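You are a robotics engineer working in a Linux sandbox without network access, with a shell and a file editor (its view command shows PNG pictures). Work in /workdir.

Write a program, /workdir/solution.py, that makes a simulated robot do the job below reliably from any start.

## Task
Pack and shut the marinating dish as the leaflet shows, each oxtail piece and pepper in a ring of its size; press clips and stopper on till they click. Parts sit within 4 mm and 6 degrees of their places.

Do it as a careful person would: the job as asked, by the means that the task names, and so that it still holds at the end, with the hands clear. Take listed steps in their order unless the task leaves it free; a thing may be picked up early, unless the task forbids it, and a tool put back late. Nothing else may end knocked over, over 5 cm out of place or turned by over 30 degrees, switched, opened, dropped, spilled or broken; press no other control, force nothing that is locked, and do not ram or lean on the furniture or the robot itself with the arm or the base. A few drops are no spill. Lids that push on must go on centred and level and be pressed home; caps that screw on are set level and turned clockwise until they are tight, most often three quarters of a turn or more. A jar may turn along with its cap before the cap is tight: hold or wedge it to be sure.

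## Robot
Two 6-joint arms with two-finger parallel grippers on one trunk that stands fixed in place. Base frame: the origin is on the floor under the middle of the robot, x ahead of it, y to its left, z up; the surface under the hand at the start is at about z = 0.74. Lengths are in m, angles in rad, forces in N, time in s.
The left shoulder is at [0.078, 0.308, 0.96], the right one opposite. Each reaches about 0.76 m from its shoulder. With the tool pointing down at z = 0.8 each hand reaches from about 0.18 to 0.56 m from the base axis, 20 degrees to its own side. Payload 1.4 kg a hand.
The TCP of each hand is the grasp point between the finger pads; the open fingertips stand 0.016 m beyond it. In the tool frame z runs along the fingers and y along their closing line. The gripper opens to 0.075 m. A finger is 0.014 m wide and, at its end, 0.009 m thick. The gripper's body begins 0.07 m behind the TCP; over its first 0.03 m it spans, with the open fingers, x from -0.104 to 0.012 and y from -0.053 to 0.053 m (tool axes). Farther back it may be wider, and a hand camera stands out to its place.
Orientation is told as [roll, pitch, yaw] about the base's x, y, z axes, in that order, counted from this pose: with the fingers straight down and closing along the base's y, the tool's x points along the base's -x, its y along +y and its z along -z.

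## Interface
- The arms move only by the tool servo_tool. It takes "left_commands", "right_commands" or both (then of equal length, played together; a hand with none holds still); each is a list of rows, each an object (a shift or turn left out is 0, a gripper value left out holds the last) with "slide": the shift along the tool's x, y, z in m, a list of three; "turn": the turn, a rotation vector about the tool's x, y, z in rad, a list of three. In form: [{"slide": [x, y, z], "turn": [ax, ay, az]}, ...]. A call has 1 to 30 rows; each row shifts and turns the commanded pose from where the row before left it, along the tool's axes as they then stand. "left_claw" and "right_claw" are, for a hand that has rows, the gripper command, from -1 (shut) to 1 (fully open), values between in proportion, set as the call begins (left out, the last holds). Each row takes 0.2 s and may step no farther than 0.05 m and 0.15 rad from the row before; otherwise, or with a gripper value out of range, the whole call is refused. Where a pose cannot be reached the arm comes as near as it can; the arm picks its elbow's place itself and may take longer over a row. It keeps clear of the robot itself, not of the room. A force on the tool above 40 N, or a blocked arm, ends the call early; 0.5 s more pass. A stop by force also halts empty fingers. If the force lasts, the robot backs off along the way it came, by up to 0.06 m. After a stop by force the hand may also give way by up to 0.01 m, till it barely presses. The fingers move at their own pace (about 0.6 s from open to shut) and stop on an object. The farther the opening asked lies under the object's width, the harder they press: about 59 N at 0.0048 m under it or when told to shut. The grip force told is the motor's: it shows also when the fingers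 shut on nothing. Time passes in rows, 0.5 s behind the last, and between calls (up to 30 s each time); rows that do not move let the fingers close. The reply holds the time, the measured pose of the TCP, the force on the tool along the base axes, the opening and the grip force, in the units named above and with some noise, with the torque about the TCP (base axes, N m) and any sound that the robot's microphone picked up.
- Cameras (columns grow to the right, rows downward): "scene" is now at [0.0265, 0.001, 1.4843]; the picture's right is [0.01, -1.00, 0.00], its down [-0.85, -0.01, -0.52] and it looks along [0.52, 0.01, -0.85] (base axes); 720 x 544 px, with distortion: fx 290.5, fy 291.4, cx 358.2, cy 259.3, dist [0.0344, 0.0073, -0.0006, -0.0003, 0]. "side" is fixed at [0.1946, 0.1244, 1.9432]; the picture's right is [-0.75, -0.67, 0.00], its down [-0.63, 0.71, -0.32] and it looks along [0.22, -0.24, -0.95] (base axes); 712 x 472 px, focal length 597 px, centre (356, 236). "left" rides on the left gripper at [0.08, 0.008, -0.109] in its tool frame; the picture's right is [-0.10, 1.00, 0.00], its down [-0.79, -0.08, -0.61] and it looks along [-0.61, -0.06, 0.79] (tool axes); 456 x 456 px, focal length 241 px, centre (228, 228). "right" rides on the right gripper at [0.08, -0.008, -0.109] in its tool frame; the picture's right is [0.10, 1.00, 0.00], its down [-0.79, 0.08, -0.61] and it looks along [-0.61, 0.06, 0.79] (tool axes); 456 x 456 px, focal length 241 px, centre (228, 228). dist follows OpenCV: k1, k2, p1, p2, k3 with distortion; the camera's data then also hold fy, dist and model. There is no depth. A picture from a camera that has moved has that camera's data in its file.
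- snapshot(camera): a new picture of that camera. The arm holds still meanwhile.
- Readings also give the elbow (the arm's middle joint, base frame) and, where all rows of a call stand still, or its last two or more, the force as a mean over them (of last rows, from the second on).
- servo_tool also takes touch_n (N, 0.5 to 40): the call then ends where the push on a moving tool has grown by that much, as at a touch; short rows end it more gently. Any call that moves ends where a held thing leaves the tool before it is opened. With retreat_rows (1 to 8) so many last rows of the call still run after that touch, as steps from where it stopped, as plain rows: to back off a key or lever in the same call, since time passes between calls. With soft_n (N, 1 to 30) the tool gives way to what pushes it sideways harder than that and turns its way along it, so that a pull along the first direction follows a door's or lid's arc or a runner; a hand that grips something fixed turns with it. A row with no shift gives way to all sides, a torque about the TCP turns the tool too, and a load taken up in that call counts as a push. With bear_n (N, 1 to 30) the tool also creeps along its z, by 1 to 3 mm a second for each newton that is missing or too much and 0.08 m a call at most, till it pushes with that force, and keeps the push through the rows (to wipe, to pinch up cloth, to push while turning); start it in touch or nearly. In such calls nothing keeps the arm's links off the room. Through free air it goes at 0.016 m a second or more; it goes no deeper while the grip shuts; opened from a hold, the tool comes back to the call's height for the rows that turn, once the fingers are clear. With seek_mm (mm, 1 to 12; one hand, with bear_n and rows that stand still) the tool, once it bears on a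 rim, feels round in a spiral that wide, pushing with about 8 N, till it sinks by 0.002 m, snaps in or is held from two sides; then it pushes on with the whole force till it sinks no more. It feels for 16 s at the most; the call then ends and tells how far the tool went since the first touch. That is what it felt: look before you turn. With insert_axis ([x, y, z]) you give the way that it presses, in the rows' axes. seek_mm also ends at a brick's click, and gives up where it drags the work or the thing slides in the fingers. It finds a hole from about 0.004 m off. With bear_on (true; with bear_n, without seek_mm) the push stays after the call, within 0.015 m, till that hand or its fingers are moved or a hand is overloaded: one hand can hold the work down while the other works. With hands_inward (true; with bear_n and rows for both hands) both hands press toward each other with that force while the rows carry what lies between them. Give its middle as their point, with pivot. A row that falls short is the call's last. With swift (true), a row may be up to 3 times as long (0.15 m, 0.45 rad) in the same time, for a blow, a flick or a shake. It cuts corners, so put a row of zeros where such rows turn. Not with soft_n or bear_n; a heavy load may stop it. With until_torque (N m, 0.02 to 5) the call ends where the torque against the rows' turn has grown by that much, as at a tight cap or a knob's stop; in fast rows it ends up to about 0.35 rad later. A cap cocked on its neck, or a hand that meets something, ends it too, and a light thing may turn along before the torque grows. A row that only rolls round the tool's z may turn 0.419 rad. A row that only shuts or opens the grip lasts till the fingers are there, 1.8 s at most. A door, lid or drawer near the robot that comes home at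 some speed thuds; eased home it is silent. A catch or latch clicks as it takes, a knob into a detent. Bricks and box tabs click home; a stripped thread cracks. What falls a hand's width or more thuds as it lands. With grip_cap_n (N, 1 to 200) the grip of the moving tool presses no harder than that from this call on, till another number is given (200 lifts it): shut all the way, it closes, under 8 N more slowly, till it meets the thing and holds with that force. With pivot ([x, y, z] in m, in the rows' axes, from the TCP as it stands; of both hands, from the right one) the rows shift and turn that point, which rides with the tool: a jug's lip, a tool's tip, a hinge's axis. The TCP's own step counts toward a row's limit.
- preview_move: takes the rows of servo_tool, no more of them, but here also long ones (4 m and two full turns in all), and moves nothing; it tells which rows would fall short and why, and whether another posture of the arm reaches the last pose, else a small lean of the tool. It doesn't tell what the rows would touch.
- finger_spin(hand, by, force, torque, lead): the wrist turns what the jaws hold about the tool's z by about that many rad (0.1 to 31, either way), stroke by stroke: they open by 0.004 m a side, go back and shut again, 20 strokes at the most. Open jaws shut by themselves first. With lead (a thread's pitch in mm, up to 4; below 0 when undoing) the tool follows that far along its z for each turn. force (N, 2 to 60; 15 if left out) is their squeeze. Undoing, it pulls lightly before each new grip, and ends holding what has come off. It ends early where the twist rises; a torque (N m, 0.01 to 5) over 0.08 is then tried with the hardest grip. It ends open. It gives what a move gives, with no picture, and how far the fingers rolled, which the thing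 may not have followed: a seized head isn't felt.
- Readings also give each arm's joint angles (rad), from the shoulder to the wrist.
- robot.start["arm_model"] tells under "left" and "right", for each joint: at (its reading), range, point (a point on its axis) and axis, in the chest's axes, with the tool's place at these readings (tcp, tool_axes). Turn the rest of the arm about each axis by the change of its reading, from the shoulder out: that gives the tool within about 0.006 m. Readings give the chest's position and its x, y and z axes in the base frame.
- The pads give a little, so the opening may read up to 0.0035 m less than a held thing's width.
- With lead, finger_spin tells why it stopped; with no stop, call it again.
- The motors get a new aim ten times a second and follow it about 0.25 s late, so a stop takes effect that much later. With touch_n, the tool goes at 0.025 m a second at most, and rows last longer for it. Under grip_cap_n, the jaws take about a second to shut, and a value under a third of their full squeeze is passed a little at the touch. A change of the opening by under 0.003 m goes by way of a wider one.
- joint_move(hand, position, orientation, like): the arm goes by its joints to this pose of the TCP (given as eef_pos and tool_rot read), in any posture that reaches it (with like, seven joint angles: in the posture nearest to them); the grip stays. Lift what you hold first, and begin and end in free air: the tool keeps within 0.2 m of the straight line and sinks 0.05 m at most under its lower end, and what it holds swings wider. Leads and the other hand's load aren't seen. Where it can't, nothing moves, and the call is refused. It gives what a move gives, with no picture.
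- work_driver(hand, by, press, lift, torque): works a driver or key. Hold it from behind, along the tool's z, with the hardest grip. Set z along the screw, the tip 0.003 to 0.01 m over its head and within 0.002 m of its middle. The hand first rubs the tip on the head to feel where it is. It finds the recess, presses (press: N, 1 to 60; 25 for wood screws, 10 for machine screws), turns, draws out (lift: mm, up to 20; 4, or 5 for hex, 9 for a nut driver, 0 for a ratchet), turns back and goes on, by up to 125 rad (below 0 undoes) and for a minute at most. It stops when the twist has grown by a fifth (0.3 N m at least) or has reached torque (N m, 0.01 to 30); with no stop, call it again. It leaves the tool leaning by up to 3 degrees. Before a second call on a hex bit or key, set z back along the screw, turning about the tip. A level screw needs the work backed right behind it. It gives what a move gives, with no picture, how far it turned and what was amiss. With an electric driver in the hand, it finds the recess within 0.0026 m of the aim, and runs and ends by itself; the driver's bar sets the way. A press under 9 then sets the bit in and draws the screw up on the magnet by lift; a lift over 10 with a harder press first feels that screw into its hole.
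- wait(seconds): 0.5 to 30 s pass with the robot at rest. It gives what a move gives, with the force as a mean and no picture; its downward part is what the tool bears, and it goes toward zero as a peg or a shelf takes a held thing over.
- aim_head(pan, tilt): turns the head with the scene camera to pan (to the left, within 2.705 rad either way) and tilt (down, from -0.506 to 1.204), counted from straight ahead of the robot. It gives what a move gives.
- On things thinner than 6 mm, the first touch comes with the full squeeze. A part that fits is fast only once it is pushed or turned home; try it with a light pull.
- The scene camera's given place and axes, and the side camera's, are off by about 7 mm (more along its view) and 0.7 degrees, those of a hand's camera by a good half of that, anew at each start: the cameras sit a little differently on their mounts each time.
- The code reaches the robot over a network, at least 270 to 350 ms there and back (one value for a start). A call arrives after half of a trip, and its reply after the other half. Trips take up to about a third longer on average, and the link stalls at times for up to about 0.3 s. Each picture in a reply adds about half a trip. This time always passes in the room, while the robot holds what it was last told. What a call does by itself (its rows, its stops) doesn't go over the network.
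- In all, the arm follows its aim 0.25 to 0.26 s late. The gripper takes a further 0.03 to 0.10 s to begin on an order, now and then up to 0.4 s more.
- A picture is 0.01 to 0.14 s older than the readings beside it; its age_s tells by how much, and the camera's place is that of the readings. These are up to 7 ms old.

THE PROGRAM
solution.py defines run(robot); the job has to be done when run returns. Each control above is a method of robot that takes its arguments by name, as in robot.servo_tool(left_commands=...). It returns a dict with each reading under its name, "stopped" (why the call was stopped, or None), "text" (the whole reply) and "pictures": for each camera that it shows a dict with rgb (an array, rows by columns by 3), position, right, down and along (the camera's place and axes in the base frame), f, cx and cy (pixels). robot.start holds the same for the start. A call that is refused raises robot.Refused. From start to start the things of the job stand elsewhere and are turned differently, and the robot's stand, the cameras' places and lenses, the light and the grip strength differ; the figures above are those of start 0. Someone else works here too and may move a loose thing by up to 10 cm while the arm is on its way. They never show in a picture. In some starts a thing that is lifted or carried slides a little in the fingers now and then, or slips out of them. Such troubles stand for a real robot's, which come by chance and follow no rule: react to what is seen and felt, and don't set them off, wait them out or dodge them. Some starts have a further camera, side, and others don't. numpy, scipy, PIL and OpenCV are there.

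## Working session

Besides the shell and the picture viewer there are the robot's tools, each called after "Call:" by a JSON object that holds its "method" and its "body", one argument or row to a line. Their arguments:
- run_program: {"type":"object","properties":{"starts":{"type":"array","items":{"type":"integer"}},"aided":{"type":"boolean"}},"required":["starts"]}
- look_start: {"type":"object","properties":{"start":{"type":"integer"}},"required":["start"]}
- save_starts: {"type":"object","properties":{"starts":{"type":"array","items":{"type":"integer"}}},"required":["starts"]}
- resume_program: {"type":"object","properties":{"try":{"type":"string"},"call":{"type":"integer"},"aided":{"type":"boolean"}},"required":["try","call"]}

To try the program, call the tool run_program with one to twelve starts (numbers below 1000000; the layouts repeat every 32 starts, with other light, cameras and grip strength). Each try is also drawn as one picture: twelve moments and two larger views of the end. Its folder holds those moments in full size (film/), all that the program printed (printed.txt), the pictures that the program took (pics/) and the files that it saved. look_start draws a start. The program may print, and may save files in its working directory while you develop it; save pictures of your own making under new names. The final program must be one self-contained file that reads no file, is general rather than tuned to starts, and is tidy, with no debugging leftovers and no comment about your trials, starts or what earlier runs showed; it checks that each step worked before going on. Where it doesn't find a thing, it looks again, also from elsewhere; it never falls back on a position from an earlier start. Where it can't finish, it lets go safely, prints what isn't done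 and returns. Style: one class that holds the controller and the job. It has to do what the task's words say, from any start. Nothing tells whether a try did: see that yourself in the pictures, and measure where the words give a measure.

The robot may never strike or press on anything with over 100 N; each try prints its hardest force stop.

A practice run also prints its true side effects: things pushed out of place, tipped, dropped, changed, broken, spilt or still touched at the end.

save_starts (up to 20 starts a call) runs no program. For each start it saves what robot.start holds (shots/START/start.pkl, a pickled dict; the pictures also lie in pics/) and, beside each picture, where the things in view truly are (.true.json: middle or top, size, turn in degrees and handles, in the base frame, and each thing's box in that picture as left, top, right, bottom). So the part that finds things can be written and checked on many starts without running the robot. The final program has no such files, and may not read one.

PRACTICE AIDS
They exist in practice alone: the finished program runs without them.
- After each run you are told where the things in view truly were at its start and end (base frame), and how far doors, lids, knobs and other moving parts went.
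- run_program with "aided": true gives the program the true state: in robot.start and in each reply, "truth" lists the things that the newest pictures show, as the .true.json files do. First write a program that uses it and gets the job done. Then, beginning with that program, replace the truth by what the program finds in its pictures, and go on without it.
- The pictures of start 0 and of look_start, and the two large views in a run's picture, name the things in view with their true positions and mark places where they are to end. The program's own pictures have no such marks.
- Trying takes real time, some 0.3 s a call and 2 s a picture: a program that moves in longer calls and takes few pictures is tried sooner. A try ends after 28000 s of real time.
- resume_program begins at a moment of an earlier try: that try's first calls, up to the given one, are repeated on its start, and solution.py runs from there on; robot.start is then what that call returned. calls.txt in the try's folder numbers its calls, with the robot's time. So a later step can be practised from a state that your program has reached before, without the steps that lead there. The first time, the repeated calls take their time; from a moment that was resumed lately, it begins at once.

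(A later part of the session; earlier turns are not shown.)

```bash
cd /workdir/dev; wc -l src/*.py *.py; cat src/a_geom.py src/b_vision.py
```

```text
   150 src/a_geom.py
   295 src/b_vision.py
   373 src/c_robot.py
    72 src/feas0.py
    79 base.py
     5 build.py
    18 carve.py
    56 dv.py
    89 geo.py
    27 geo2.py
    26 kin0.py
    25 lag.py
    23 mont.py
    71 p1.py
    31 p2.py
    13 p3.py
    87 p4.py
    18 pbase.py
    16 show.py
   818 sol.py
    11 t1.py
    14 t10.py
    13 t11.py
    27 t2.py
    17 t3.py
    33 t4.py
    39 t5.py
    14 t6.py
    30 t7.py
    12 t8.py
    16 t9.py
    13 tab.py
    11 top.py
   117 vis.py
    16 wrap.py
  2675 total
"""Pack the marinating dish with rack, peppers and oxtail, then shut it with lid, clips and stopper."""
import math
from dataclasses import dataclass, field

import cv2
import numpy as np
from scipy.optimize import least_squares
from scipy.spatial.transform import Rotation

MM = 0.001
DEG = math.pi / 180
TABLE = 0.74
SIDE = {"right": 1, "left": -1}


# ---------------------------------------------------------------- poses (4 x 4 matrices)

def shift(x=0.0, y=0.0, z=0.0):
    pose = np.eye(4)
    pose[:3, 3] = x, y, z
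    return pose


def turn(axis, angle):
    """Turn about axis 0, 1 or 2; an array of angles gives an array of poses."""
    angle = np.asarray(angle, float)
    pose = np.tile(np.eye(4), angle.shape + (1, 1))
    i, j = (axis + 1) % 3, (axis + 2) % 3
    pose[..., i, i] = pose[..., j, j] = np.cos(angle)
    pose[..., j, i] = np.sin(angle)
    pose[..., i, j] = -np.sin(angle)
    return pose


def upright(x, y, z, yaw=0.0):
    return shift(x, y, z) @ turn(2, yaw)


def step(twist):
    """The pose that a shift (first three numbers) and a rotation vector (last three) lead to."""
    pose = shift(*twist[:3])
    pose[:3, :3] = cv2.Rodrigues(np.array(twist[3:6], float))[0]
    return pose


def between(a, b):
    """The step from pose a to pose b, in the axes of a."""
    pose = np.linalg.solve(a, b)
    return np.r_[pose[:3, 3], Rotation.from_matrix(pose[:3, :3]).as_rotvec()]


def apply(pose, points):
    return np.asarray(points) @ pose[:3, :3].T + pose[:3, 3]


def heading(pose):
    return math.atan2(pose[1, 0] - pose[0, 1], pose[0, 0] + pose[1, 1])


def lean(pose):
    return math.acos(min(1.0, max(-1.0, pose[2, 2])))


def apart(a, b):
    return math.hypot(a[0, 3] - b[0, 3], a[1, 3] - b[1, 3])


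def wrap(angle, period=2 * math.pi):
    return (angle + period / 2) % period - period / 2


DOWN = np.diag([-1.0, 1.0, -1.0, 1.0])


# ---------------------------------------------------------------- the arms

SHOULDER = {"right": np.array([0.06, -0.3, 0.96]), "left": np.array([0.06, 0.3, 0.96])}
UPPER_ARM, FOREARM, CRANK, WRIST = 0.264, math.hypot(0.06, 0.245), math.atan2(0.06, 0.245), 0.074
FLANGE = np.array([0.044, 0.0, 0.1663])
LOWEST = np.array([-2.4, -1.536, CRANK, -1.536, -1.536, -2.059])
HIGHEST = np.array([2.4, 2.059, 3.054, 1.536, 1.536, 2.059])


def forward(hand, q):
    return (upright(*SHOULDER[hand], q[0]) @ shift(0.02) @ turn(1, q[1]) @ shift(z=UPPER_ARM) @ turn(1, q[2])
            @ shift(-0.06, 0, 0.245) @ turn(1, q[3]) @ shift(z=WRIST) @ turn(0, q[4]) @ turn(2, q[5]) @ shift(*FLANGE))


def inverse(hand, pose):
    """Joint angles for one tool pose or an array of them; a pose too far away gives a straight elbow."""
    axes = pose[..., :3, :3]
    wrist = pose[..., :3, 3] - axes @ FLANGE - SHOULDER[hand]
    swing = np.arctan2(wrist[..., 1], wrist[..., 0])
    m = turn(2, -swing)[..., :3, :3] @ axes
    pitch = np.arctan2(m[..., 0, 2], m[..., 2, 2]) % (2 * math.pi)
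    out = np.hypot(wrist[..., 0], wrist[..., 1]) - 0.02 - WRIST * np.sin(pitch)
    up = wrist[..., 2] - WRIST * np.cos(pitch)
    bend = np.arccos(np.clip((out ** 2 + up ** 2 - UPPER_ARM ** 2 - FOREARM ** 2) / (2 * UPPER_ARM * FOREARM), -1, 1))
    raised = np.arctan2(out, up) - np.arctan2(FOREARM * np.sin(bend), UPPER_ARM + FOREARM * np.cos(bend))
    return np.stack([swing, raised, bend + CRANK, pitch - raised - bend - CRANK,
                     np.arcsin(np.clip(-m[..., 1, 2], -1, 1)), np.arctan2(m[..., 1, 0], m[..., 1, 1])], -1)


def gripper_outline():
    """Points on the edges of the shut gripper, and for each the way in which it moves as the jaws open."""
    def line(a, b, spacing):
        return np.linspace(a, b, int(np.linalg.norm(np.subtract(a, b)) / spacing) + 2)

    levels = [(16, -7, 7, 9), (-24, -37, 9, 14), (-54, -104, 12, 17)]      # z, fin side, camera side, thickness
    corners = [[(fin, 0, z), (fin, thick, z), (back, thick, z), (back, 0, z)] for z, fin, back, thick in levels]
    finger = [line(corners[k][i], corners[k + 1][i], 7 + 5 * k) for k in (0, 1) for i in range(4)]
    finger = np.vstack(finger + [[(0, 0, 16), (0, 9, 16)]])
    body = [line((x, -53, z), (x, 53, z), 18) for x in (-104, 12) for z in (-60, -100)]
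    body += [line((-104, y, -60), (12, y, -60), 18) for y in (-53, 53)]
    body += [line((12, y, -102), (66, y, -102), 14) for y in (-14, 14)]
    body += [line((x, -22, z), (x, 22, z), 15) for x, z in ((62, -104), (82, -92), (100, -108), (98, -132))]
    body = np.vstack(body)
    points = np.vstack([finger, finger * (1, -1, 1), body]) * MM
    return points, np.outer(np.repeat([0.5, -0.5, 0.0], [len(finger), len(finger), len(body)]), (0, 1, 0))


GRIPPER, GRIPPER_OPENS = gripper_outline()
WIDEST = 0.075
PINCH = 0.010       # how far beyond the TCP the pads hold a part


@dataclass
class Block:
    """An obstacle: a box about the origin of its pose, with rounded upright edges."""
    pose: np.ndarray
    half: np.ndarray
    corner: float = 0.0

    def distance(self, points):
        over = np.abs((points - self.pose[:3, 3]) @ self.pose[:3, :3]) - self.half
        x, y, z = over[..., 0] + self.corner, over[..., 1] + self.corner, over[..., 2]
        flat = np.hypot(np.maximum(x, 0), np.maximum(y, 0)) + np.minimum(np.maximum(x, y), 0) - self.corner
        return np.hypot(np.maximum(flat, 0), np.maximum(z, 0)) + np.minimum(np.maximum(flat, z), 0)


def clearance(points, blocks):
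    """For each row of points, the least distance to the table and to the blocks."""
    least = points[..., 2].min(-1) - TABLE
    cloud = points.reshape(-1, 3)
    middle = (cloud.min(0) + cloud.max(0)) / 2
    radius = np.linalg.norm(cloud.max(0) - middle)
    for block in blocks:
        if block.distance(middle) < radius + 0.02:
            least = np.minimum(least, block.distance(points).min(-1))
    return least


# ---------------------------------------------------------------- the parts (sizes in mm, origin under the middle)

def box(x, y, half_x, half_y, low, high):
    return np.array([(x + a * half_x, y + b * half_y, z) for a in (1, -1) for b in (1, -1) for z in (low, high)]) * MM


def lathe(*profile, x=0.0, y=0.0, stretch=1.0):
    """The corners of a round solid from (radius, height) pairs; stretch makes it longer along y."""
    t = np.arange(28) * 2 * math.pi / 28
    return np.vstack([np.c_[x + r * np.cos(t), y + stretch * r * np.sin(t), np.full(28, z)] for r, z in profile]) * MM


def fourfold(x, y):
    return [(a * x, b * y) for a in (1, -1) for b in (1, -1)]


@dataclass
class Grip:
    turns: tuple            # ways in which the hand may face, in 24ths of a turn from the part's x
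    width: float
    height: float
    cost: float = 0.0


@dataclass
class Kind:
    name: str
    layers: list            # (colour, least step of that colour at an edge, convex solids that show it)
    bulk: list              # (x, y, half x, half y, low, high, corner radius) of the room it takes
    grips: tuple = ()
    turns: tuple = (0, 12)  # turns that leave it as well placed, in 24ths
    force: float = 200.0
    holes: np.ndarray = None


ANY = tuple(range(24))
FLOOR, RIM, PLATE, LID_UNDER, LID_TOP, KNOB_TOP = 6, 60, 7, 8, 12, 34
RINGS = {"pepper": [(36, 0), (-36, 0)], "small oxtail": [(0, 44), (0, -44)], "large oxtail": fourfold(76, 38)}
RING_RADIUS = {"pepper": 18.5, "small oxtail": 28, "large oxtail": 34.5}
TABS = fourfold(139.5, 38)

DISH = Kind(
    "dish",
    [("glass", 0.06, [np.vstack([lathe((7, 0), (7, RIM), x=x, y=y) for x, y in fourfold(118, 75)])]
      + [box(x, y, 15, 13.5, 54, RIM) for x, y in fourfold(138, 38)])],
    [(a * 123, 0, 2, 82, 0, RIM, 0) for a in (1, -1)] + [(0, a * 80, 125, 2, 0, RIM, 0) for a in (1, -1)]
    + [(x, y, 14, 14, 50, RIM, 0) for x, y in TABS])
RACK = Kind(
    "rack",
    [("teal", 0.12, [box(0, 0, 117.5, 74.5, PLATE - 3, PLATE), box(0, 0, 12, 5, PLATE, 42)]
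      + [lathe((RING_RADIUS[n], PLATE), (RING_RADIUS[n], PLATE + 8), x=x, y=y)
         for n in ("small oxtail", "large oxtail") for x, y in RINGS[n]])],
    [(0, 0, 117.5, 74.5, 0, PLATE + 8, 0), (0, 0, 12, 5, 0, 42, 0)],
    (Grip((0, 12), 10, 30), Grip((6, 18), 24, 30, 0.3)),
    holes=np.array([(x + r * math.cos(k * 60 * DEG), y + r * math.sin(k * 60 * DEG), PLATE - 0.2)
                    for x, y in RINGS["small oxtail"] + RINGS["large oxtail"] for k, r in enumerate([13] * 6 + [0])]
                   + [(x, y, PLATE - 0.2) for x, y in RINGS["pepper"]]) * MM)
LID = Kind(
    "lid",
    [("teal", 0.10, [lathe((20, LID_TOP), (20, KNOB_TOP))]
      + [box(x + a * 11, y, 1.5, 11.5, LID_TOP, LID_TOP + 3) for x, y in TABS for a in (1, -1)]),
     ("teal", 0.04, [box(a * 117.5, 0, 2, 68, 1, LID_UNDER) for a in (1, -1)]
      + [box(0, a * 74.5, 111, 2, 1, LID_UNDER) for a in (1, -1)]),
     ("glass", 0.03, [box(0, 0, 125, 82, LID_UNDER, LID_TOP)]
      + [box(x, y, 15, 14, LID_UNDER, LID_TOP) for x, y in fourfold(138, 38)])],
    [(0, 0, 125, 82, 0, LID_TOP, 0), (0, 0, 20, 20, 0, KNOB_TOP, 20)] + [(x, y, 14, 14, 0, 15, 0) for x, y in TABS],
    (Grip(ANY, 40, 23),))
TRAY = Kind(
    "tray", [("glass", 0.08, [np.vstack([lathe((4, 0), (15, 12), (15, 14), x=x, y=y) for x, y in fourfold(104, 61)])])],
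    [(a * 115, 0, 4, 76, 0, 17, 0) for a in (1, -1)] + [(0, a * 72, 119, 4, 0, 17, 0) for a in (1, -1)])
PEPPER = Kind(
    "pepper", [("orange", 0.15, [lathe((9, 0), (13.5, 9), (15, 20), (12, 26), (6, 28))])],
    [(0, 0, 15.5, 15.5, 0, 32, 15.5)], (Grip(ANY, 31, 19),), ANY, 20)
SMALL = Kind(
    "small oxtail", [("meat", 0.15, [lathe((16, 1), (18.5, 12), (18.5, 24), (16, 33), stretch=1.1)])],
    [(0, 0, 19.5, 21.5, 0, 35, 18)], (Grip((5, 6, 7, 17, 18, 19), 40, 22), Grip(ANY, 44, 22, 0.3)), ANY, 25)
LARGE = Kind(
    "large oxtail", [("meat", 0.15, [lathe((20, 1), (22.5, 12), (22.5, 24), (20, 33), stretch=1.2)])],
    [(0, 0, 23.5, 28, 0, 35, 23)], (Grip((5, 6, 7, 17, 18, 19), 48, 22), Grip(ANY, 55, 22, 0.5)), ANY, 25)
CLIP = Kind(
    "clip", [("blue", 0.2, [box(0, 0, 8, 18.5, 16, 23)] + [box(0, a * 17, 8, 1.5, 0, 23) for a in (1, -1)])],
    [(0, 0, 8, 18.5, 0, 23, 0)], (Grip((0, 12), 37, 17), Grip((6, 18), 16, 21, 1.0)))
STOPPER = Kind(
    "stopper", [("red", 0.15, [lathe((11, 12.5), (11, 25)), lathe((5.5, 0), (5.5, 12.5))])],
    [(0, 0, 11, 11, 0, 25, 11)], (Grip(ANY, 22, 21),), ANY)


# ---------------------------------------------------------------- pictures

class View:
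    """A picture without distortion, the pose of its camera, and the pixels that the hand hides."""

    def __init__(self, picture, camera):
        self.camera, self.focal = camera, picture["f"]
        self.rgb = picture["rgb"]
        self.centre = np.array([picture["cx"], picture["cy"]]) - 0.5
        if "dist" in picture:
            lens = np.array([[self.focal, 0, self.centre[0]], [0, picture["fy"], self.centre[1]], [0, 0, 1]])
            ideal = lens.copy()
            ideal[1, 1] = self.focal
            self.rgb = cv2.undistort(self.rgb, lens, np.asarray(picture["dist"]), None, ideal)
        self.smooth = cv2.GaussianBlur(self.rgb.astype(np.float32), (0, 0), 0.6) + 6
        self.hidden = np.ones(self.rgb.shape[:2], np.uint8)
        self.hidden[3:-3, 3:-3] = 0
        self.maps = {}

    def local(self, points):
        return (points - self.camera[:3, 3]) @ self.camera[:3, :3]

    def pixels(self, points):
        local = self.local(points)
        return local[..., :2] / np.maximum(local[..., 2:], 0.005) * self.focal + self.centre

    def on_level(self, pixels, height):
        pixels = np.asarray(pixels, float)
        rays = np.dstack([(np.atleast_2d(pixels)[None] - self.centre) / self.focal, [[1.0] * len(np.atleast_2d(pixels))]])
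        rays = rays[0] @ self.camera[:3, :3].T
        points = self.camera[:3, 3] + rays * (height - self.camera[2, 3]) / np.minimum(rays[:, 2:], -0.02)
        return points.reshape(pixels.shape[:-1] + (3,))

    def hide(self, points):
        """Mark the pixels that the hull of these points covers."""
        hull = cv2.convexHull(np.clip(self.pixels(points), -4000, 4000).astype(np.int32))
        cv2.fillConvexPoly(self.hidden, hull, 1)
        cv2.polylines(self.hidden, [hull], True, 1, 3)

    def shows(self, pixels):
        col, row = (np.clip(np.rint(pixels[..., k]), 0, self.hidden.shape[1 - k] - 1).astype(int) for k in (0, 1))
        return self.hidden[row, col] == 0

    def colour(self, name):
        """How much of that colour each pixel has, whatever its brightness."""
        if name not in self.maps:
            r, g, b = np.moveaxis(3 * self.smooth / self.smooth.sum(-1, keepdims=True), -1, 0)
            self.maps[name] = {"teal": (g + b) / 2 - r, "glass": np.minimum(b - r, 0.1), "blue": np.maximum(b - g, 0),
                               "red": r - 2 * g + b, "orange": np.maximum(r - 1.5 * g, 0),
                               "meat": np.minimum(r - g, 0.1), "curry": g - b}[name]
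        return self.maps[name]

    def holes(self):
        """The middles of the small spots that are not teal and have teal all round."""
        if "holes" not in self.maps:
            teal = self.smooth[..., 1:].mean(-1) - self.smooth[..., 0]
            around = cv2.morphologyEx(teal, cv2.MORPH_CLOSE, cv2.getStructuringElement(cv2.MORPH_ELLIPSE, (19, 19)))
            depth = (around - teal) / np.maximum(around, 15) * (around > 15)
            _, labels, stats, _ = cv2.connectedComponentsWithStats((depth > 0.38).astype(np.uint8))
            spots = []
            for label, (x, y, w, h, area) in enumerate(stats):
                if label and 4 <= area <= 260 and max(w, h) <= 20 and area >= 0.5 * w * h and min(x, y) > 0:
                    window = np.s_[y - 1:y + h + 1, x - 1:x + w + 1]
                    near = cv2.dilate((labels[window] == label).astype(np.uint8), np.ones((3, 3)))
                    m = cv2.moments(np.clip((depth[window] - 0.15) / 0.45, 0, 1) * near)
                    if depth[window].max() > 0.6:
                        spots.append((x - 1 + m["m10"] / m["m00"], y - 1 + m["m01"] / m["m00"]))
            self.maps["holes"] = np.array(spots).reshape(-1, 2)
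        return self.maps["holes"]


def sample(image, pixels):
    flat = pixels.reshape(-1, pixels.shape[-2], 2).astype(np.float32)
    return cv2.remap(image, flat, None, cv2.INTER_LINEAR, borderMode=cv2.BORDER_REPLICATE).reshape(pixels.shape[:-1])


def outline(solids, pose, view, spacing=2.5):
    """Points on the outline of these solids: in the part's frame, as pixels, and the way out of the outline."""
    found, hulls = [], []
    for solid in solids:
        depth = view.local(apply(pose, solid))[:, 2]
        if depth.min() < 0.01:
            continue
        corners = view.pixels(apply(pose, solid))
        a = cv2.convexHull(corners.astype(np.float32), returnPoints=False)[:, 0]
        b = np.roll(a, -1)
        along = corners[b] - corners[a]
        length = np.linalg.norm(along, axis=1) + 1e-9
        normal = np.c_[along[:, 1], -along[:, 0]] / length[:, None]
        ends = np.r_[0, np.cumsum(length)]
        at = np.arange(spacing / 2, ends[-1], max(spacing, ends[-1] / 600))
        edge = np.searchsorted(ends, at) - 1
        t = ((at - ends[edge]) / length[edge])[:, None]
        w = t * depth[a[edge], None] / (t * depth[a[edge], None] + (1 - t) * depth[b[edge], None])
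        found.append(np.c_[solid[a[edge]] * (1 - w) + solid[b[edge]] * w, corners[a[edge]] + along[edge] * t,
                           normal[edge], np.full(len(at), len(hulls))])
        hulls.append((normal, (corners[a] * normal).sum(1)))
    found = np.vstack(found + [np.zeros((0, 8))])
    for index, (normal, offset) in enumerate(hulls):
        outside = ((found[:, 3:5] + 1.5 * found[:, 5:7]) @ normal.T - offset).max(1) > 0
        found = found[outside | (found[:, 7] == index)]
    return found[:, :3], found[:, 3:5], found[:, 5:7]


def edges(image, pixels, normals, reach):
    """Along each normal, where the colour falls off most steeply, and by how much."""
    t = np.arange(-reach - 1, reach + 1.01, 0.5)
    profile = sample(image, pixels[:, None] + normals[:, None] * t[:, None])
    fall, t, rows = profile[:, :-4] - profile[:, 4:], t[2:-2], np.arange(len(pixels))
    peak = (fall[:, 1:-1] >= fall[:, :-2]) & (fall[:, 1:-1] > fall[:, 2:])
    best = 1 + (peak * fall[:, 1:-1] * np.exp(-0.5 * (t[1:-1] / reach) ** 2)).argmax(1)
    before, top, after = fall[rows, best - 1], fall[rows, best], fall[rows, best + 1]
    fine = np.clip(0.5 * (before - after) / np.minimum(before - 2 * top + after, -1e-6), -1, 1)
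    return t[best] + 0.5 * fine, top * peak[rows, best - 1]


def search(kind, view, guess, span, yaws, pitch):
    """The shift (up to span, in steps of pitch) and turn of the guess whose outline the picture bears out best."""
    ticks = np.arange(-round(span / pitch), round(span / pitch) + 1) * pitch
    shifts = np.array([(x, y, 0.0) for x in ticks for y in ticks])
    blur = max(1.0, 0.5 * pitch * view.focal / np.linalg.norm(guess[:3, 3] - view.camera[:3, 3]))
    images = [cv2.GaussianBlur(view.colour(colour), (0, 0), 0.7 * blur) for colour, _, _ in kind.layers]
    best, best_score = guess, -np.inf
    for yaw in yaws:
        pose = guess @ turn(2, yaw)
        total, seen, count = np.zeros(len(shifts)), np.zeros(len(shifts)), 0
        for image, (_, least, solids) in zip(images, kind.layers):
            points, _, normals = outline(solids, pose, view)
            every = len(points) // 100 + 1
            points, normals = apply(pose, points[::every]), normals[::every] * 1.3 * blur
            for first in range(0, len(shifts) if len(points) else 0, 4000):
                part = np.s_[first:first + 4000]
                pixels = view.pixels(points + shifts[part, None])
                shown = view.shows(pixels)
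                fall = sample(image, pixels - normals) - sample(image, pixels + normals)
                total[part] += (np.tanh(fall / (2.5 * least)) * shown).sum(1)
                seen[part] += shown.sum(1)
            count += len(points)
        score = total / (0.6 * seen + 0.4 * count + 1)
        if score.max() > best_score:
            best, best_score = shift(*shifts[score.argmax()]) @ pose, score.max()
    return best, best_score


@dataclass
class Sight:
    pose: np.ndarray
    weight: np.ndarray      # what the picture alone tells of the pose: the inverse of its covariance
    support: float          # the share of the outline in view that has an edge on it
    seen: float             # the share of the outline that is in view
    holes: int


def fit(kind, view, guess, spread, reaches=(8, 5, 3, 2), start=None):
    """Fit the pose to the picture; spread is how far the guess may be off, along and about its axes."""
    prior = np.zeros((7, 7))
    prior[:6, :6] = np.diag(np.asarray(spread) ** -2.0) if np.ndim(spread) == 1 else np.linalg.inv(spread)
    prior[6, 6] = 0.5 ** -2                 # the seventh unknown: how many pixels blur adds to every outline
    pose, fat = guess if start is None else start, 0.0
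    for reach in reaches:
        marks, in_view, in_all = [np.zeros((0, 8))], 0, 1
        for colour, least, solids in kind.layers:
            points, pixels, normals = outline(solids, pose, view)
            shown = view.shows(pixels) & view.shows(pixels + 2 * normals) & view.shows(pixels - 2 * normals)
            in_view, in_all = in_view + shown.sum(), in_all + len(shown)
            if shown.any():
                points, pixels, normals = points[shown], pixels[shown], normals[shown]
                offset, fall = edges(view.colour(colour), pixels, normals, reach)
                pixels = pixels + normals * offset[:, None]
                marks.append(np.c_[points, pixels, normals, np.ones(len(points))][(fall > least) & view.shows(pixels)])
        if kind.holes is not None and reach <= 5 and len(view.holes()):
            gaps = np.linalg.norm(view.holes()[:, None] - view.pixels(apply(pose, kind.holes)), axis=2)
            close = gaps.min(1) < min(reach, 3.5)
            for axis in np.eye(2) * 4:
                marks.append(np.c_[kind.holes[gaps.argmin(1)], view.holes(), np.tile([*axis, 0], (len(gaps), 1))][close])
        points, pixels, normals, is_edge = np.split(np.vstack(marks), [3, 5, 7], axis=1)
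        for _ in range(4):
            local = view.local(apply(pose, points))
            miss = ((view.pixels(apply(pose, points)) - pixels) * normals).sum(1) + fat * is_edge[:, 0]
            pull = np.c_[normals, -(normals * local[:, :2]).sum(1) / local[:, 2]] * view.focal / local[:, 2:]
            pull = pull @ view.camera[:3, :3].T @ pose[:3, :3]
            slope = np.c_[pull, np.cross(points, pull), is_edge]
            trust = 0.5 / (1 + (miss / np.linalg.norm(normals, axis=1) / (0.35 * reach)) ** 2)
            weight = slope.T @ (slope * trust[:, None])
            change = -np.linalg.solve(weight + prior, slope.T @ (trust * miss) + prior @ np.r_[between(guess, pose), fat])
            pose, fat = pose @ step(change), fat + change[6]
    weight = weight[:6, :6] - np.outer(weight[:6, 6], weight[6, :6]) / (weight[6, 6] + prior[6, 6])
    good = np.abs(miss) < 0.75 * reach * np.linalg.norm(normals, axis=1)
    on_edge = is_edge[:, 0] > 0
    return Sight(pose, weight, (good & on_edge).sum() / max(in_view, 12), in_view / in_all, (good & ~on_edge).sum() // 2)


def fingertips(pictures):
    """The pixels of the two open fingertips, from pictures with different backgrounds."""
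    stack = np.stack([cv2.GaussianBlur(rgb[150:270].astype(np.float32), (0, 0), 0.7) for rgb in pictures])
    vivid = cv2.resize(np.median(2 * stack.max(-1) - stack.min(-1), 0), None, fx=4, fy=4, interpolation=cv2.INTER_CUBIC)
    tips = []
    for left in (100, 234):
        half = vivid[:, 4 * left:4 * (left + 122)]
        dark, bright = np.percentile(half[320:], 15), np.median(half[80:240])
        labels = cv2.connectedComponents((half < 0.55 * dark + 0.45 * bright).astype(np.uint8))[1]
        rows, cols = np.nonzero(labels == 1 + np.bincount(labels[400:].ravel(), minlength=2)[1:].argmax())
        if not len(rows):
            return None
        tips.append((left + (cols[rows < rows.min() + 14].mean() - 1.5) / 4, 150 + (rows.min() - 2) / 4))
    return np.array(tips)
```

```bash
cd /workdir/dev; cat src/c_robot.py; cat build.py wrap.py
```

```text
# ---------------------------------------------------------------- the controller and the job

@dataclass(eq=False)
class Thing:
    kind: Kind
    pose: np.ndarray
    placed: bool = False

    def blocks(self):
        return [Block(self.pose @ shift(x * MM, y * MM, (low + high) / 2 * MM),
                      np.array([half_x, half_y, (high - low) / 2]) * MM, corner * MM)
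                for x, y, half_x, half_y, low, high, corner in self.kind.bulk]

    def corners(self):
        return np.vstack([box(*bulk[:6]) for bulk in self.kind.bulk])


@dataclass
class Arm:
    aim: np.ndarray                 # the commanded pose
    mount: np.ndarray               # the camera in the tool's frame, as given
    swing: float                    # the last reading of the first joint
    slack: float = 0.0              # where in its play that joint lies, from -1 to 1
    errors: np.ndarray = field(default_factory=lambda: USUAL_ERRORS.copy())
    sights: list = field(default_factory=list)
    landmarks: list = field(default_factory=list)
    tips: np.ndarray = None
    parked: bool = False
    holds: Thing = None
    in_hand: np.ndarray = None      # the held thing in the tool's frame


# An arm's errors: six joint offsets, a step of its base, a step of its camera, and the play of its first joint.
USUAL_ERRORS = np.r_[0, 0, 0, 0.02, np.zeros(14), 0.002]
ERROR_SPREAD = np.r_[0.012, 0.015, 0.015, 0.05, 0.04, 0.05, [0.012] * 3, 0.012, 0.015, 0.001, [0.006] * 3, [0.007] * 3, 0.001]
OPEN_TIPS = np.array([[6.8, -39, 13.5], [6.8, 39, 13.5]]) * MM
YAWS = np.arange(24) * 15 * DEG
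TILTS = np.array([0, 8, 16, 23, 30, 36, 42]) * DEG
HOVER = 0.045
STICTION = 0.0015   # by how much the first joint trails its command
TRUNK = Block(shift(-0.13, 0, 0.365), np.array([0.3, 0.6, 0.5]))


class Setback(Exception):
    """A move did not go as planned; the step starts over with a fresh look."""


def camera_of(picture):
    pose = shift(*picture["position"])
    u, _, v = np.linalg.svd(np.c_[picture["right"], picture["down"], picture["along"]])
    pose[:3, :3] = u @ v
    return pose


def adjoint(pose):
    """Turns a small step in the axes of pose into the same step in the axes that pose is given in."""
    axes, (x, y, z) = pose[:3, :3], pose[:3, 3]
    return np.block([[axes, np.array([[0, -z, y], [z, 0, -x], [-y, x, 0]]) @ axes], [np.zeros((3, 3)), axes]])


class DishPacker:
    def __init__(self, robot):
        self.robot = robot
        self.state = dict(robot.start)
        self.arms = {}
        for hand in SIDE:
            read = self.reading(hand)
            mount = np.linalg.solve(read, camera_of(robot.start["pictures"][hand]))
            self.arms[hand] = Arm(read, mount, inverse(hand, read)[0])
        self.things = []
        self.leaflets = []

    # ------------------------------------------------------------ where the hands truly are

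    def call(self, name, **arguments):
        reply = getattr(self.robot, name)(**arguments)
        self.state.update(reply)
        for hand, arm in self.arms.items():
            swing = inverse(hand, self.reading(hand))[0]
            if abs(swing - arm.swing) > 0.0003:
                arm.slack, arm.swing = np.clip(arm.slack - (swing - arm.swing) / USUAL_ERRORS[18], -1, 1), swing
        return reply

    def reading(self, hand):
        roll, pitch, yaw = self.state[hand + "_tool_rot"]
        return upright(*self.state[hand + "_eef_pos"], yaw) @ turn(1, pitch) @ turn(0, roll) @ DOWN

    def gap(self, hand):
        return self.state[hand + "_finger_gap"]

    @staticmethod
    def base(hand, errors):
        return shift(*SHOULDER[hand]) @ step(errors[6:12]) @ shift(*-SHOULDER[hand])

    def true_tool(self, hand, q, slack, errors):
        return self.base(hand, errors) @ forward(hand, q + errors[:6] + np.eye(6)[0] * slack * errors[18])

    def tool(self, hand):
        arm = self.arms[hand]
        return self.true_tool(hand, inverse(hand, self.reading(hand)), arm.slack, arm.errors)

    def joints(self, hand, poses):
        """The joint readings at which the tool truly has these poses."""
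        arm = self.arms[hand]
        q = inverse(hand, np.linalg.inv(self.base(hand, arm.errors)) @ poses)
        return q - arm.errors[:6] - np.eye(6)[0] * arm.slack * arm.errors[18]

    def strain(self, hand, poses, spare=1.0):
        """A cost that grows toward the joints' limits and is infinite where the poses are out of reach."""
        q = self.joints(hand, poses)
        room = np.minimum(q - LOWEST, HIGHEST - q).min(-1) - 0.07 * spare
        bend = q[..., 2] + min(self.arms[hand].errors[2], 0) - CRANK - 0.05 - 0.2 * spare
        return np.where((room < 0) | (bend < 0), np.inf, np.exp(-np.abs(room) / 0.1) + np.exp(-np.abs(bend) / 0.2))

    def room(self, hand, poses, gap, without=(), load=None):
        """How far the gripper at these poses, with the points of its load, keeps from everything else."""
        points = GRIPPER + GRIPPER_OPENS * gap
        points = points if load is None else np.vstack([points, load])
        points = points @ poses[:, :3, :3].transpose(0, 2, 1) + poses[:, None, :3, 3]
        blocks = self.leaflets + [b for thing in self.things if thing not in without for b in thing.blocks()]
        own = points[:, :len(GRIPPER)]
        own = np.minimum(np.linalg.norm(own[..., :2] - SHOULDER[hand][:2], axis=-1) - 0.09, TRUNK.distance(own)).min(1)
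        return np.minimum(clearance(points, blocks), np.where(own > 0, np.inf, own - 0.01))

    # ------------------------------------------------------------ moving

    def drive(self, hand, aims, rest=1, gap=None, **options):
        """Command these poses, one a row, then rest; False if the move was cut short."""
        arm = self.arms[hand]
        twists = [between(a, b) for a, b in zip([arm.aim] + aims, aims)]
        rows = [{"slide": t[:3].tolist(), "turn": t[3:].tolist()} for t in twists] + [{}] * rest
        if gap is not None:
            options[hand + "_claw"] = float(np.clip(2 * gap / WIDEST - 1, -1, 1))
        for first in range(0, len(rows), 30):
            reply = self.call("servo_tool", **{hand + "_commands": rows[first:first + 30]}, **options)
            if reply["stopped"] or "out of reach" in reply["text"] or "would meet" in reply["text"]:
                arm.aim = self.reading(hand)
                return False
        arm.aim = aims[-1] if aims else arm.aim
        return True

    def glide(self, hand, poses, pace=0.035, keep_lag=True, **options):
        """Lead the tool through these poses, starting and ending gently; pace is the longest row."""
        arm = self.arms[hand]
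        now = inverse(hand, self.reading(hand))
        path = np.vstack([now, self.joints(hand, np.array(poses))])
        lag = inverse(hand, arm.aim) - now
        swing = path[-1, 0] - now[0]
        if abs(swing) > 0.0008:
            lag[0] = math.copysign(max(STICTION, lag[0] * np.sign(swing)), swing)
        marks = [forward(hand, q) for q in path]
        hops = np.array([between(a, b) for a, b in zip(marks, marks[1:])])
        rows = np.maximum(np.linalg.norm(hops[:, :3], axis=1) / pace, np.linalg.norm(hops[:, 3:], axis=1) / 0.125)
        rows = np.r_[0, np.cumsum(rows + 1e-6)]
        count = math.ceil(rows[-1] + 1.5 * min(rows[-1], 1.5))
        speed = np.minimum(np.minimum(np.arange(count), np.arange(count)[::-1]) * 0.35 + 0.3, 1)
        share = np.cumsum(speed) / speed.sum()
        aims = [np.array([np.interp(s * rows[-1], rows, column) for column in path.T]) + lag * (1 if keep_lag else 1 - s)
                for s in share]
        arm.parked = False
        return self.drive(hand, [forward(hand, q) for q in aims], **options)

    def straight(self, hand, goal, pace=0.02, **options):
        start = self.tool(hand)
        twist = between(start, goal)
        count = int(np.linalg.norm(twist[:3]) / 0.01) + 1
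        return self.glide(hand, [start @ step(twist * (k + 1) / count) for k in range(count)], pace, **options)

    def lower(self, hand, goal, heights):
        """Sink slowly to these heights over the goal; each stage takes out the miss of the one before."""
        for height in heights:
            if not self.straight(hand, shift(z=height) @ goal, 0.007):
                raise Setback("the " + hand + " hand met something on its way down")
        return (shift(z=-heights[-1]) @ self.tool(hand) - goal)[:3, 3]

    def travel(self, hand, goal, gap=None):
        """Go to the goal through free air, in an arc about the shoulder that keeps a load level."""
        arm = self.arms[hand]

        def polar(pose):
            x, y, _ = pose[:3, 3] - SHOULDER[hand]
            yaw, pitch, roll = Rotation.from_matrix((pose @ DOWN)[:3, :3]).as_euler("ZYX")
            return np.array([math.atan2(y, x), math.hypot(x, y), pose[2, 3], wrap(yaw - math.atan2(y, x)), pitch, roll])

        def poses_through(keys):
            keys = np.vstack([np.linspace(a, b, 2 + int(np.abs((b - a) * (25, 70, 70, 9, 9, 9)).max()))[1:]
                              for a, b in zip(keys, keys[1:])])
            poses = turn(2, keys[:, 0] + keys[:, 3]) @ turn(1, keys[:, 4]) @ turn(0, keys[:, 5]) @ DOWN
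            poses[:, :2, 3] = SHOULDER[hand][:2] + keys[:, 1:2] * np.c_[np.cos(keys[:, 0]), np.sin(keys[:, 0])]
            poses[:, 2, 3] = keys[:, 2]
            return poses

        def raised(key, height, radius):
            top = np.r_[key[0], np.clip(key[1], 0.3, radius), max(key[2], height), key[3:]]
            return [key, key + (top - key) * (0, 0.15, 0.6, 0, 0, 0), top]

        first, last = polar(self.tool(hand)), polar(goal)
        load = apply(arm.in_hand, arm.holds.corners()) if arm.holds else None
        width = max(self.gap(hand), gap or 0)
        routes = [[first, last]] + [raised(first, height, radius) + raised(last, height, radius)[::-1]
                                    for radius in (0.7, 0.5, 0.44, 0.38, 0.32) for height in (0.85, 0.88, 0.92)]
        ends = self.room(hand, np.array([self.tool(hand), goal]), width, [arm.holds], load)
        best, most = None, -np.inf
        for keys in routes:
            poses = poses_through(keys)
            if np.isfinite(self.strain(hand, poses[1:-1], 0.0)).all():
                away = [np.linalg.norm(poses[:, :3, 3] - end[:3, 3], axis=1) for end in (self.tool(hand), goal)]
                wanted = np.minimum(np.minimum(ends[0] + 0.1 * away[0], ends[1] + 0.1 * away[1]) - 0.003, 0.017)
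                spare = (self.room(hand, poses, width, [arm.holds], load) - wanted).min()
                if spare > most:
                    best, most = poses, spare
                if spare > 0:
                    break
        if best is None or most < -0.012:
            raise Setback("no free way for the " + hand + " hand")
        if not self.glide(hand, best, 0.03 if arm.holds else 0.042, keep_lag=False, gap=gap):
            raise Setback("the " + hand + " hand was stopped on its way")

    def park(self, hand):
        if not self.arms[hand].parked:
            self.travel(hand, upright(*SHOULDER[hand], -SIDE[hand] * 95 * DEG) @ shift(0.3) @ DOWN)
            self.arms[hand].parked = True

    def use(self, hand):
        """Clear the way for this hand, and learn its errors if it has not worked yet."""
        self.park("left" if hand == "right" else "right")
        if not self.arms[hand].sights:
            self.calibrate(hand)

    # ------------------------------------------------------------ looking with a hand

    def look(self, hand):
        arm = self.arms[hand]
        picture = self.robot.snapshot(camera=hand)["pictures"][hand]
        view = View(picture, None)
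        view.joints, view.slack = inverse(hand, camera_of(picture) @ np.linalg.inv(arm.mount)), arm.slack
        view.tool = self.true_tool(hand, view.joints, view.slack, arm.errors)
        view.camera = view.tool @ arm.mount @ step(arm.errors[12:18])
        points = GRIPPER + GRIPPER_OPENS * self.gap(hand)
        for side in (1, -1):
            finger = points[GRIPPER_OPENS[:, 1] * side > 0]
            view.hide(apply(view.tool, finger[finger[:, 2] >= -0.025]))
            view.hide(apply(view.tool, finger[finger[:, 2] <= -0.023]))
        view.hidden[285:] = 1
        return view

    def viewpoints(self, hand, points, margin=0.03):
        """Tool poses from which the camera sees these points, and a cost for each."""
        arm = self.arms[hand]
        middle = points.mean(0)
        mount = arm.mount @ step(arm.errors[12:18])
        x, y, _ = middle - SHOULDER[hand]
        yaw, tilt, roll, distance = (a.ravel() for a in np.meshgrid(
            np.arange(-105, 106, 15) * DEG, np.arange(-25, 36, 12) * DEG, np.array([-18, 0, 18]) * DEG,
            [0.17, 0.21, 0.25, 0.30, 0.36]))
        poses = turn(2, math.atan2(y, x) + yaw) @ turn(1, -tilt) @ turn(0, roll) @ DOWN
        ray = mount[:3, :3] @ (0, -0.44, 0.9)
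        poses[:, :3, 3] = middle - (poses[:, :3, :3] @ (mount[:3, 3] + ray * distance[:, None])[..., None])[..., 0]
        cameras = poses @ mount
        local = (points - cameras[:, None, :3, 3]) @ cameras[:, :3, :3]
        right, down = local[..., 0] / local[..., 2], local[..., 1] / local[..., 2]
        in_view = ((np.abs(right) < 0.88) & (down > -0.88) & (down < -0.17) & (local[..., 2] > 0)).mean(1)
        slant = np.arccos(np.clip((cameras[:, 2, 3] - middle[2]) / distance, -1, 1))
        cost = 4 * (1 - in_view) + (slant / (40 * DEG)) ** 2 + distance / 0.12 + self.strain(hand, poses)
        keep = np.argsort(cost)[:min(500, np.isfinite(cost).sum())]
        if len(keep):
            load = apply(arm.in_hand, arm.holds.corners()) if arm.holds else None
            keep = keep[self.room(hand, poses[keep], WIDEST, [arm.holds], load) > margin]
        if not len(keep):
            raise Setback("no place to look from")
        return poses[keep], cost[keep]

    def go_and_look(self, hand, points, unlike=(), margin=0.03):
        """Take a picture of these points, from a posture unlike those of the given views."""
        poses, cost = self.viewpoints(hand, points, margin)
        q = self.joints(hand, poses)
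        cost = cost + 0.3 * np.abs(q - inverse(hand, self.reading(hand))).max(1)
        for view in unlike:
            cost = cost + 4 * np.exp(-np.linalg.norm((q - view.joints) * (2, 1, 1, 1.5, 2, 1), axis=1) ** 2 / 1.2)
        self.travel(hand, poses[cost.argmin()], None if self.arms[hand].holds else WIDEST)
        return self.look(hand)

    # ------------------------------------------------------------ learning an arm's errors

    def learn(self, hand, view, sight):
        """Add a sight of the newest landmark, solve for the arm's errors anew, and return that landmark's pose."""
        arm = self.arms[hand]
        seen = np.linalg.solve(view.camera, sight.pose)
        wobble = adjoint(np.linalg.inv(seen)) * np.repeat([0.4 * MM, 0.12 * DEG], 3)
        spread = np.linalg.inv(sight.weight + np.eye(6)) + wobble @ wobble.T
        arm.sights.append((view.joints, view.slack, seen, np.linalg.cholesky(np.linalg.inv(spread)).T, len(arm.landmarks) - 1))
        del arm.sights[7:-12]
        used = sorted({entry[4] for entry in arm.sights})

        def misses(x):
            errors, moves = x[:19], dict(zip(used, x[19:].reshape(-1, 6)))
            mount = arm.mount @ step(errors[12:18])
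            out = [(errors - USUAL_ERRORS) / ERROR_SPREAD] + [moves[k] / arm.landmarks[k][1] for k in used]
            for q, slack, seen, whiten, k in arm.sights:
                pose = self.true_tool(hand, q, slack, errors) @ mount @ seen
                out.append(whiten @ between(pose, arm.landmarks[k][0] @ step(moves[k])))
            if arm.tips is not None:
                tips = apply(np.linalg.inv(mount), OPEN_TIPS)
                out.append((tips[:, :2] / tips[:, 2:] - arm.tips).ravel() / 0.003)
            return np.concatenate(out)

        x = least_squares(misses, np.r_[arm.errors, np.zeros(6 * len(used))], x_scale=0.01, loss="soft_l1", f_scale=2.5,
                          ftol=1e-4, max_nfev=12).x
        arm.errors = x[:19]
        return arm.landmarks[-1][0] @ step(x[-6:])

    def calibrate(self, hand):
        """Look at the rack in several postures and at the fingertips, to learn where hand and camera truly are."""
        arm, rack = self.arms[hand], self.one(RACK)
        views, good = [], 0
        while good < 6:
            if len(views) >= 14:
                raise Setback("the " + hand + " camera cannot make out the rack")
            view = self.go_and_look(hand, apply(rack.pose, box(0, 0, 105, 65, PLATE, PLATE)), views, 0.03 if good > 1 else 0.045)
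            views.append(view)
            guess, _ = search(RACK, view, rack.pose, 0.05, np.arange(-12, 13, 3) * DEG, 0.005)
            sight = fit(RACK, view, guess, [0.02, 0.02, 0.02, 0.07, 0.07, 0.1], (16, 12, 8, 5, 3, 2, 2))
            if sight.holes < 8 or sight.support < 0.45:
                continue
            if not arm.landmarks:
                arm.landmarks.append((rack.pose, [0.002, 0.002, 0.0005, 0.001, 0.001, 0.01]))
            rack.pose = self.learn(hand, view, sight)
            good += 1
            tips = fingertips([v.rgb for v in views]) if good == 5 else None
            if tips is not None:
                arm.tips = (tips - view.centre) / view.focal

    def all(self, kind):
        return [thing for thing in self.things if thing.kind is kind]

    def one(self, kind):
        return self.all(kind)[0]

    # ------------------------------------------------------------ planning a carry

    @staticmethod
    def grasp(grip, yaw, tilt):
        """The tool's pose in the frame of the part."""
        return shift(z=grip.height * MM) @ turn(2, yaw) @ turn(1, -tilt) @ DOWN @ shift(z=-PINCH)

    def grasp_costs(self, hand, thing, site, grip, gap, rise):
        """The cost of each turn (rows) and tilt (columns) of this grip on the thing, were it at the site."""
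        poses = site @ self.grasp(grip, YAWS[:, None], TILTS[None])
        cost = (self.strain(hand, poses) + self.strain(hand, shift(z=rise) @ poses, 0.6)) / 2 + (TILTS / (25 * DEG)) ** 2
        reached = np.isfinite(cost)
        if reached.any():
            room = self.room(hand, poses[reached], gap, [thing]) - MM
            cost[reached] += np.where(room < 0, np.inf, 4 * np.exp(-np.abs(room) / 0.003))
        return cost

    def best_carry(self, thing, source, site, turns, rise=HOVER):
        """The cheapest way from source to site: (cost, hand, grip, grasp, the pose in which the thing ends)."""
        best = (np.inf,)
        for hand in SIDE:
            for grip in thing.kind.grips:
                taking = self.grasp_costs(hand, thing, source, grip, min((grip.width + 16) * MM, WIDEST), HOVER)
                facing = np.array(grip.turns)
                if not np.isfinite(taking[facing]).any():
                    continue
                leaving = self.grasp_costs(hand, thing, site, grip, (grip.width + 7) * MM, rise)
                for k in turns:
                    cost = taking[facing] + leaving[(facing + k) % 24] + grip.cost
                    i, j = np.unravel_index(cost.argmin(), cost.shape)
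                    if cost[i, j] < best[0]:
                        best = (cost[i, j], hand, grip, self.grasp(grip, YAWS[facing[i]], TILTS[j]), site @ turn(2, YAWS[k]))
        return best
import glob,sys
src=''.join(open(f).read() for f in sorted(glob.glob('/workdir/dev/src/[a-e]_*.py')))
open('/workdir/dev/sol.py','w').write(src)
if len(sys.argv)>1:
    open('/workdir/solution.py','w').write(src if sys.argv[1]=='final' else src+'\n\n'+open('/workdir/dev/wrap.py').read()+(open(sys.argv[1]).read() if sys.argv[1]!='dev' else ''))
import pickle as _pk, time as _tm
np.set_printoptions(precision=3,suppress=True,linewidth=170)
KINDS={'clip':CLIP,'dish':DISH,'rack':RACK,'lid':LID,'pepper':PEPPER,'small':SMALL,'large':LARGE,'stopper':STOPPER}
def kindof(t): return next((v for k,v in KINDS.items() if k in t['name']),None)
def tpose(t): return upright(*t['centre'][:2],t['foot_top_z'][0],t['yaw']*DEG)
def mmdeg(x): return np.r_[x[:3]/MM,x[3:6]/DEG].round(1)
class Logged:
    def __init__(s,robot):
        s.r=robot;s.start=robot.start;s.Refused=robot.Refused;s.log=[('start',{},dict(robot.start))];s.truth=robot.start.get('truth');s.notes=[]
    def __getattr__(s,name):
        def f(**kw):
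            r=getattr(s.r,name)(**kw);s.log.append((name,kw,dict(r)))
            if r.get('truth') and r.get('pictures'): s.truth=r['truth']
            return r
        return f
    def save(s): _pk.dump(s.log,open('log.pkl','wb'))
```

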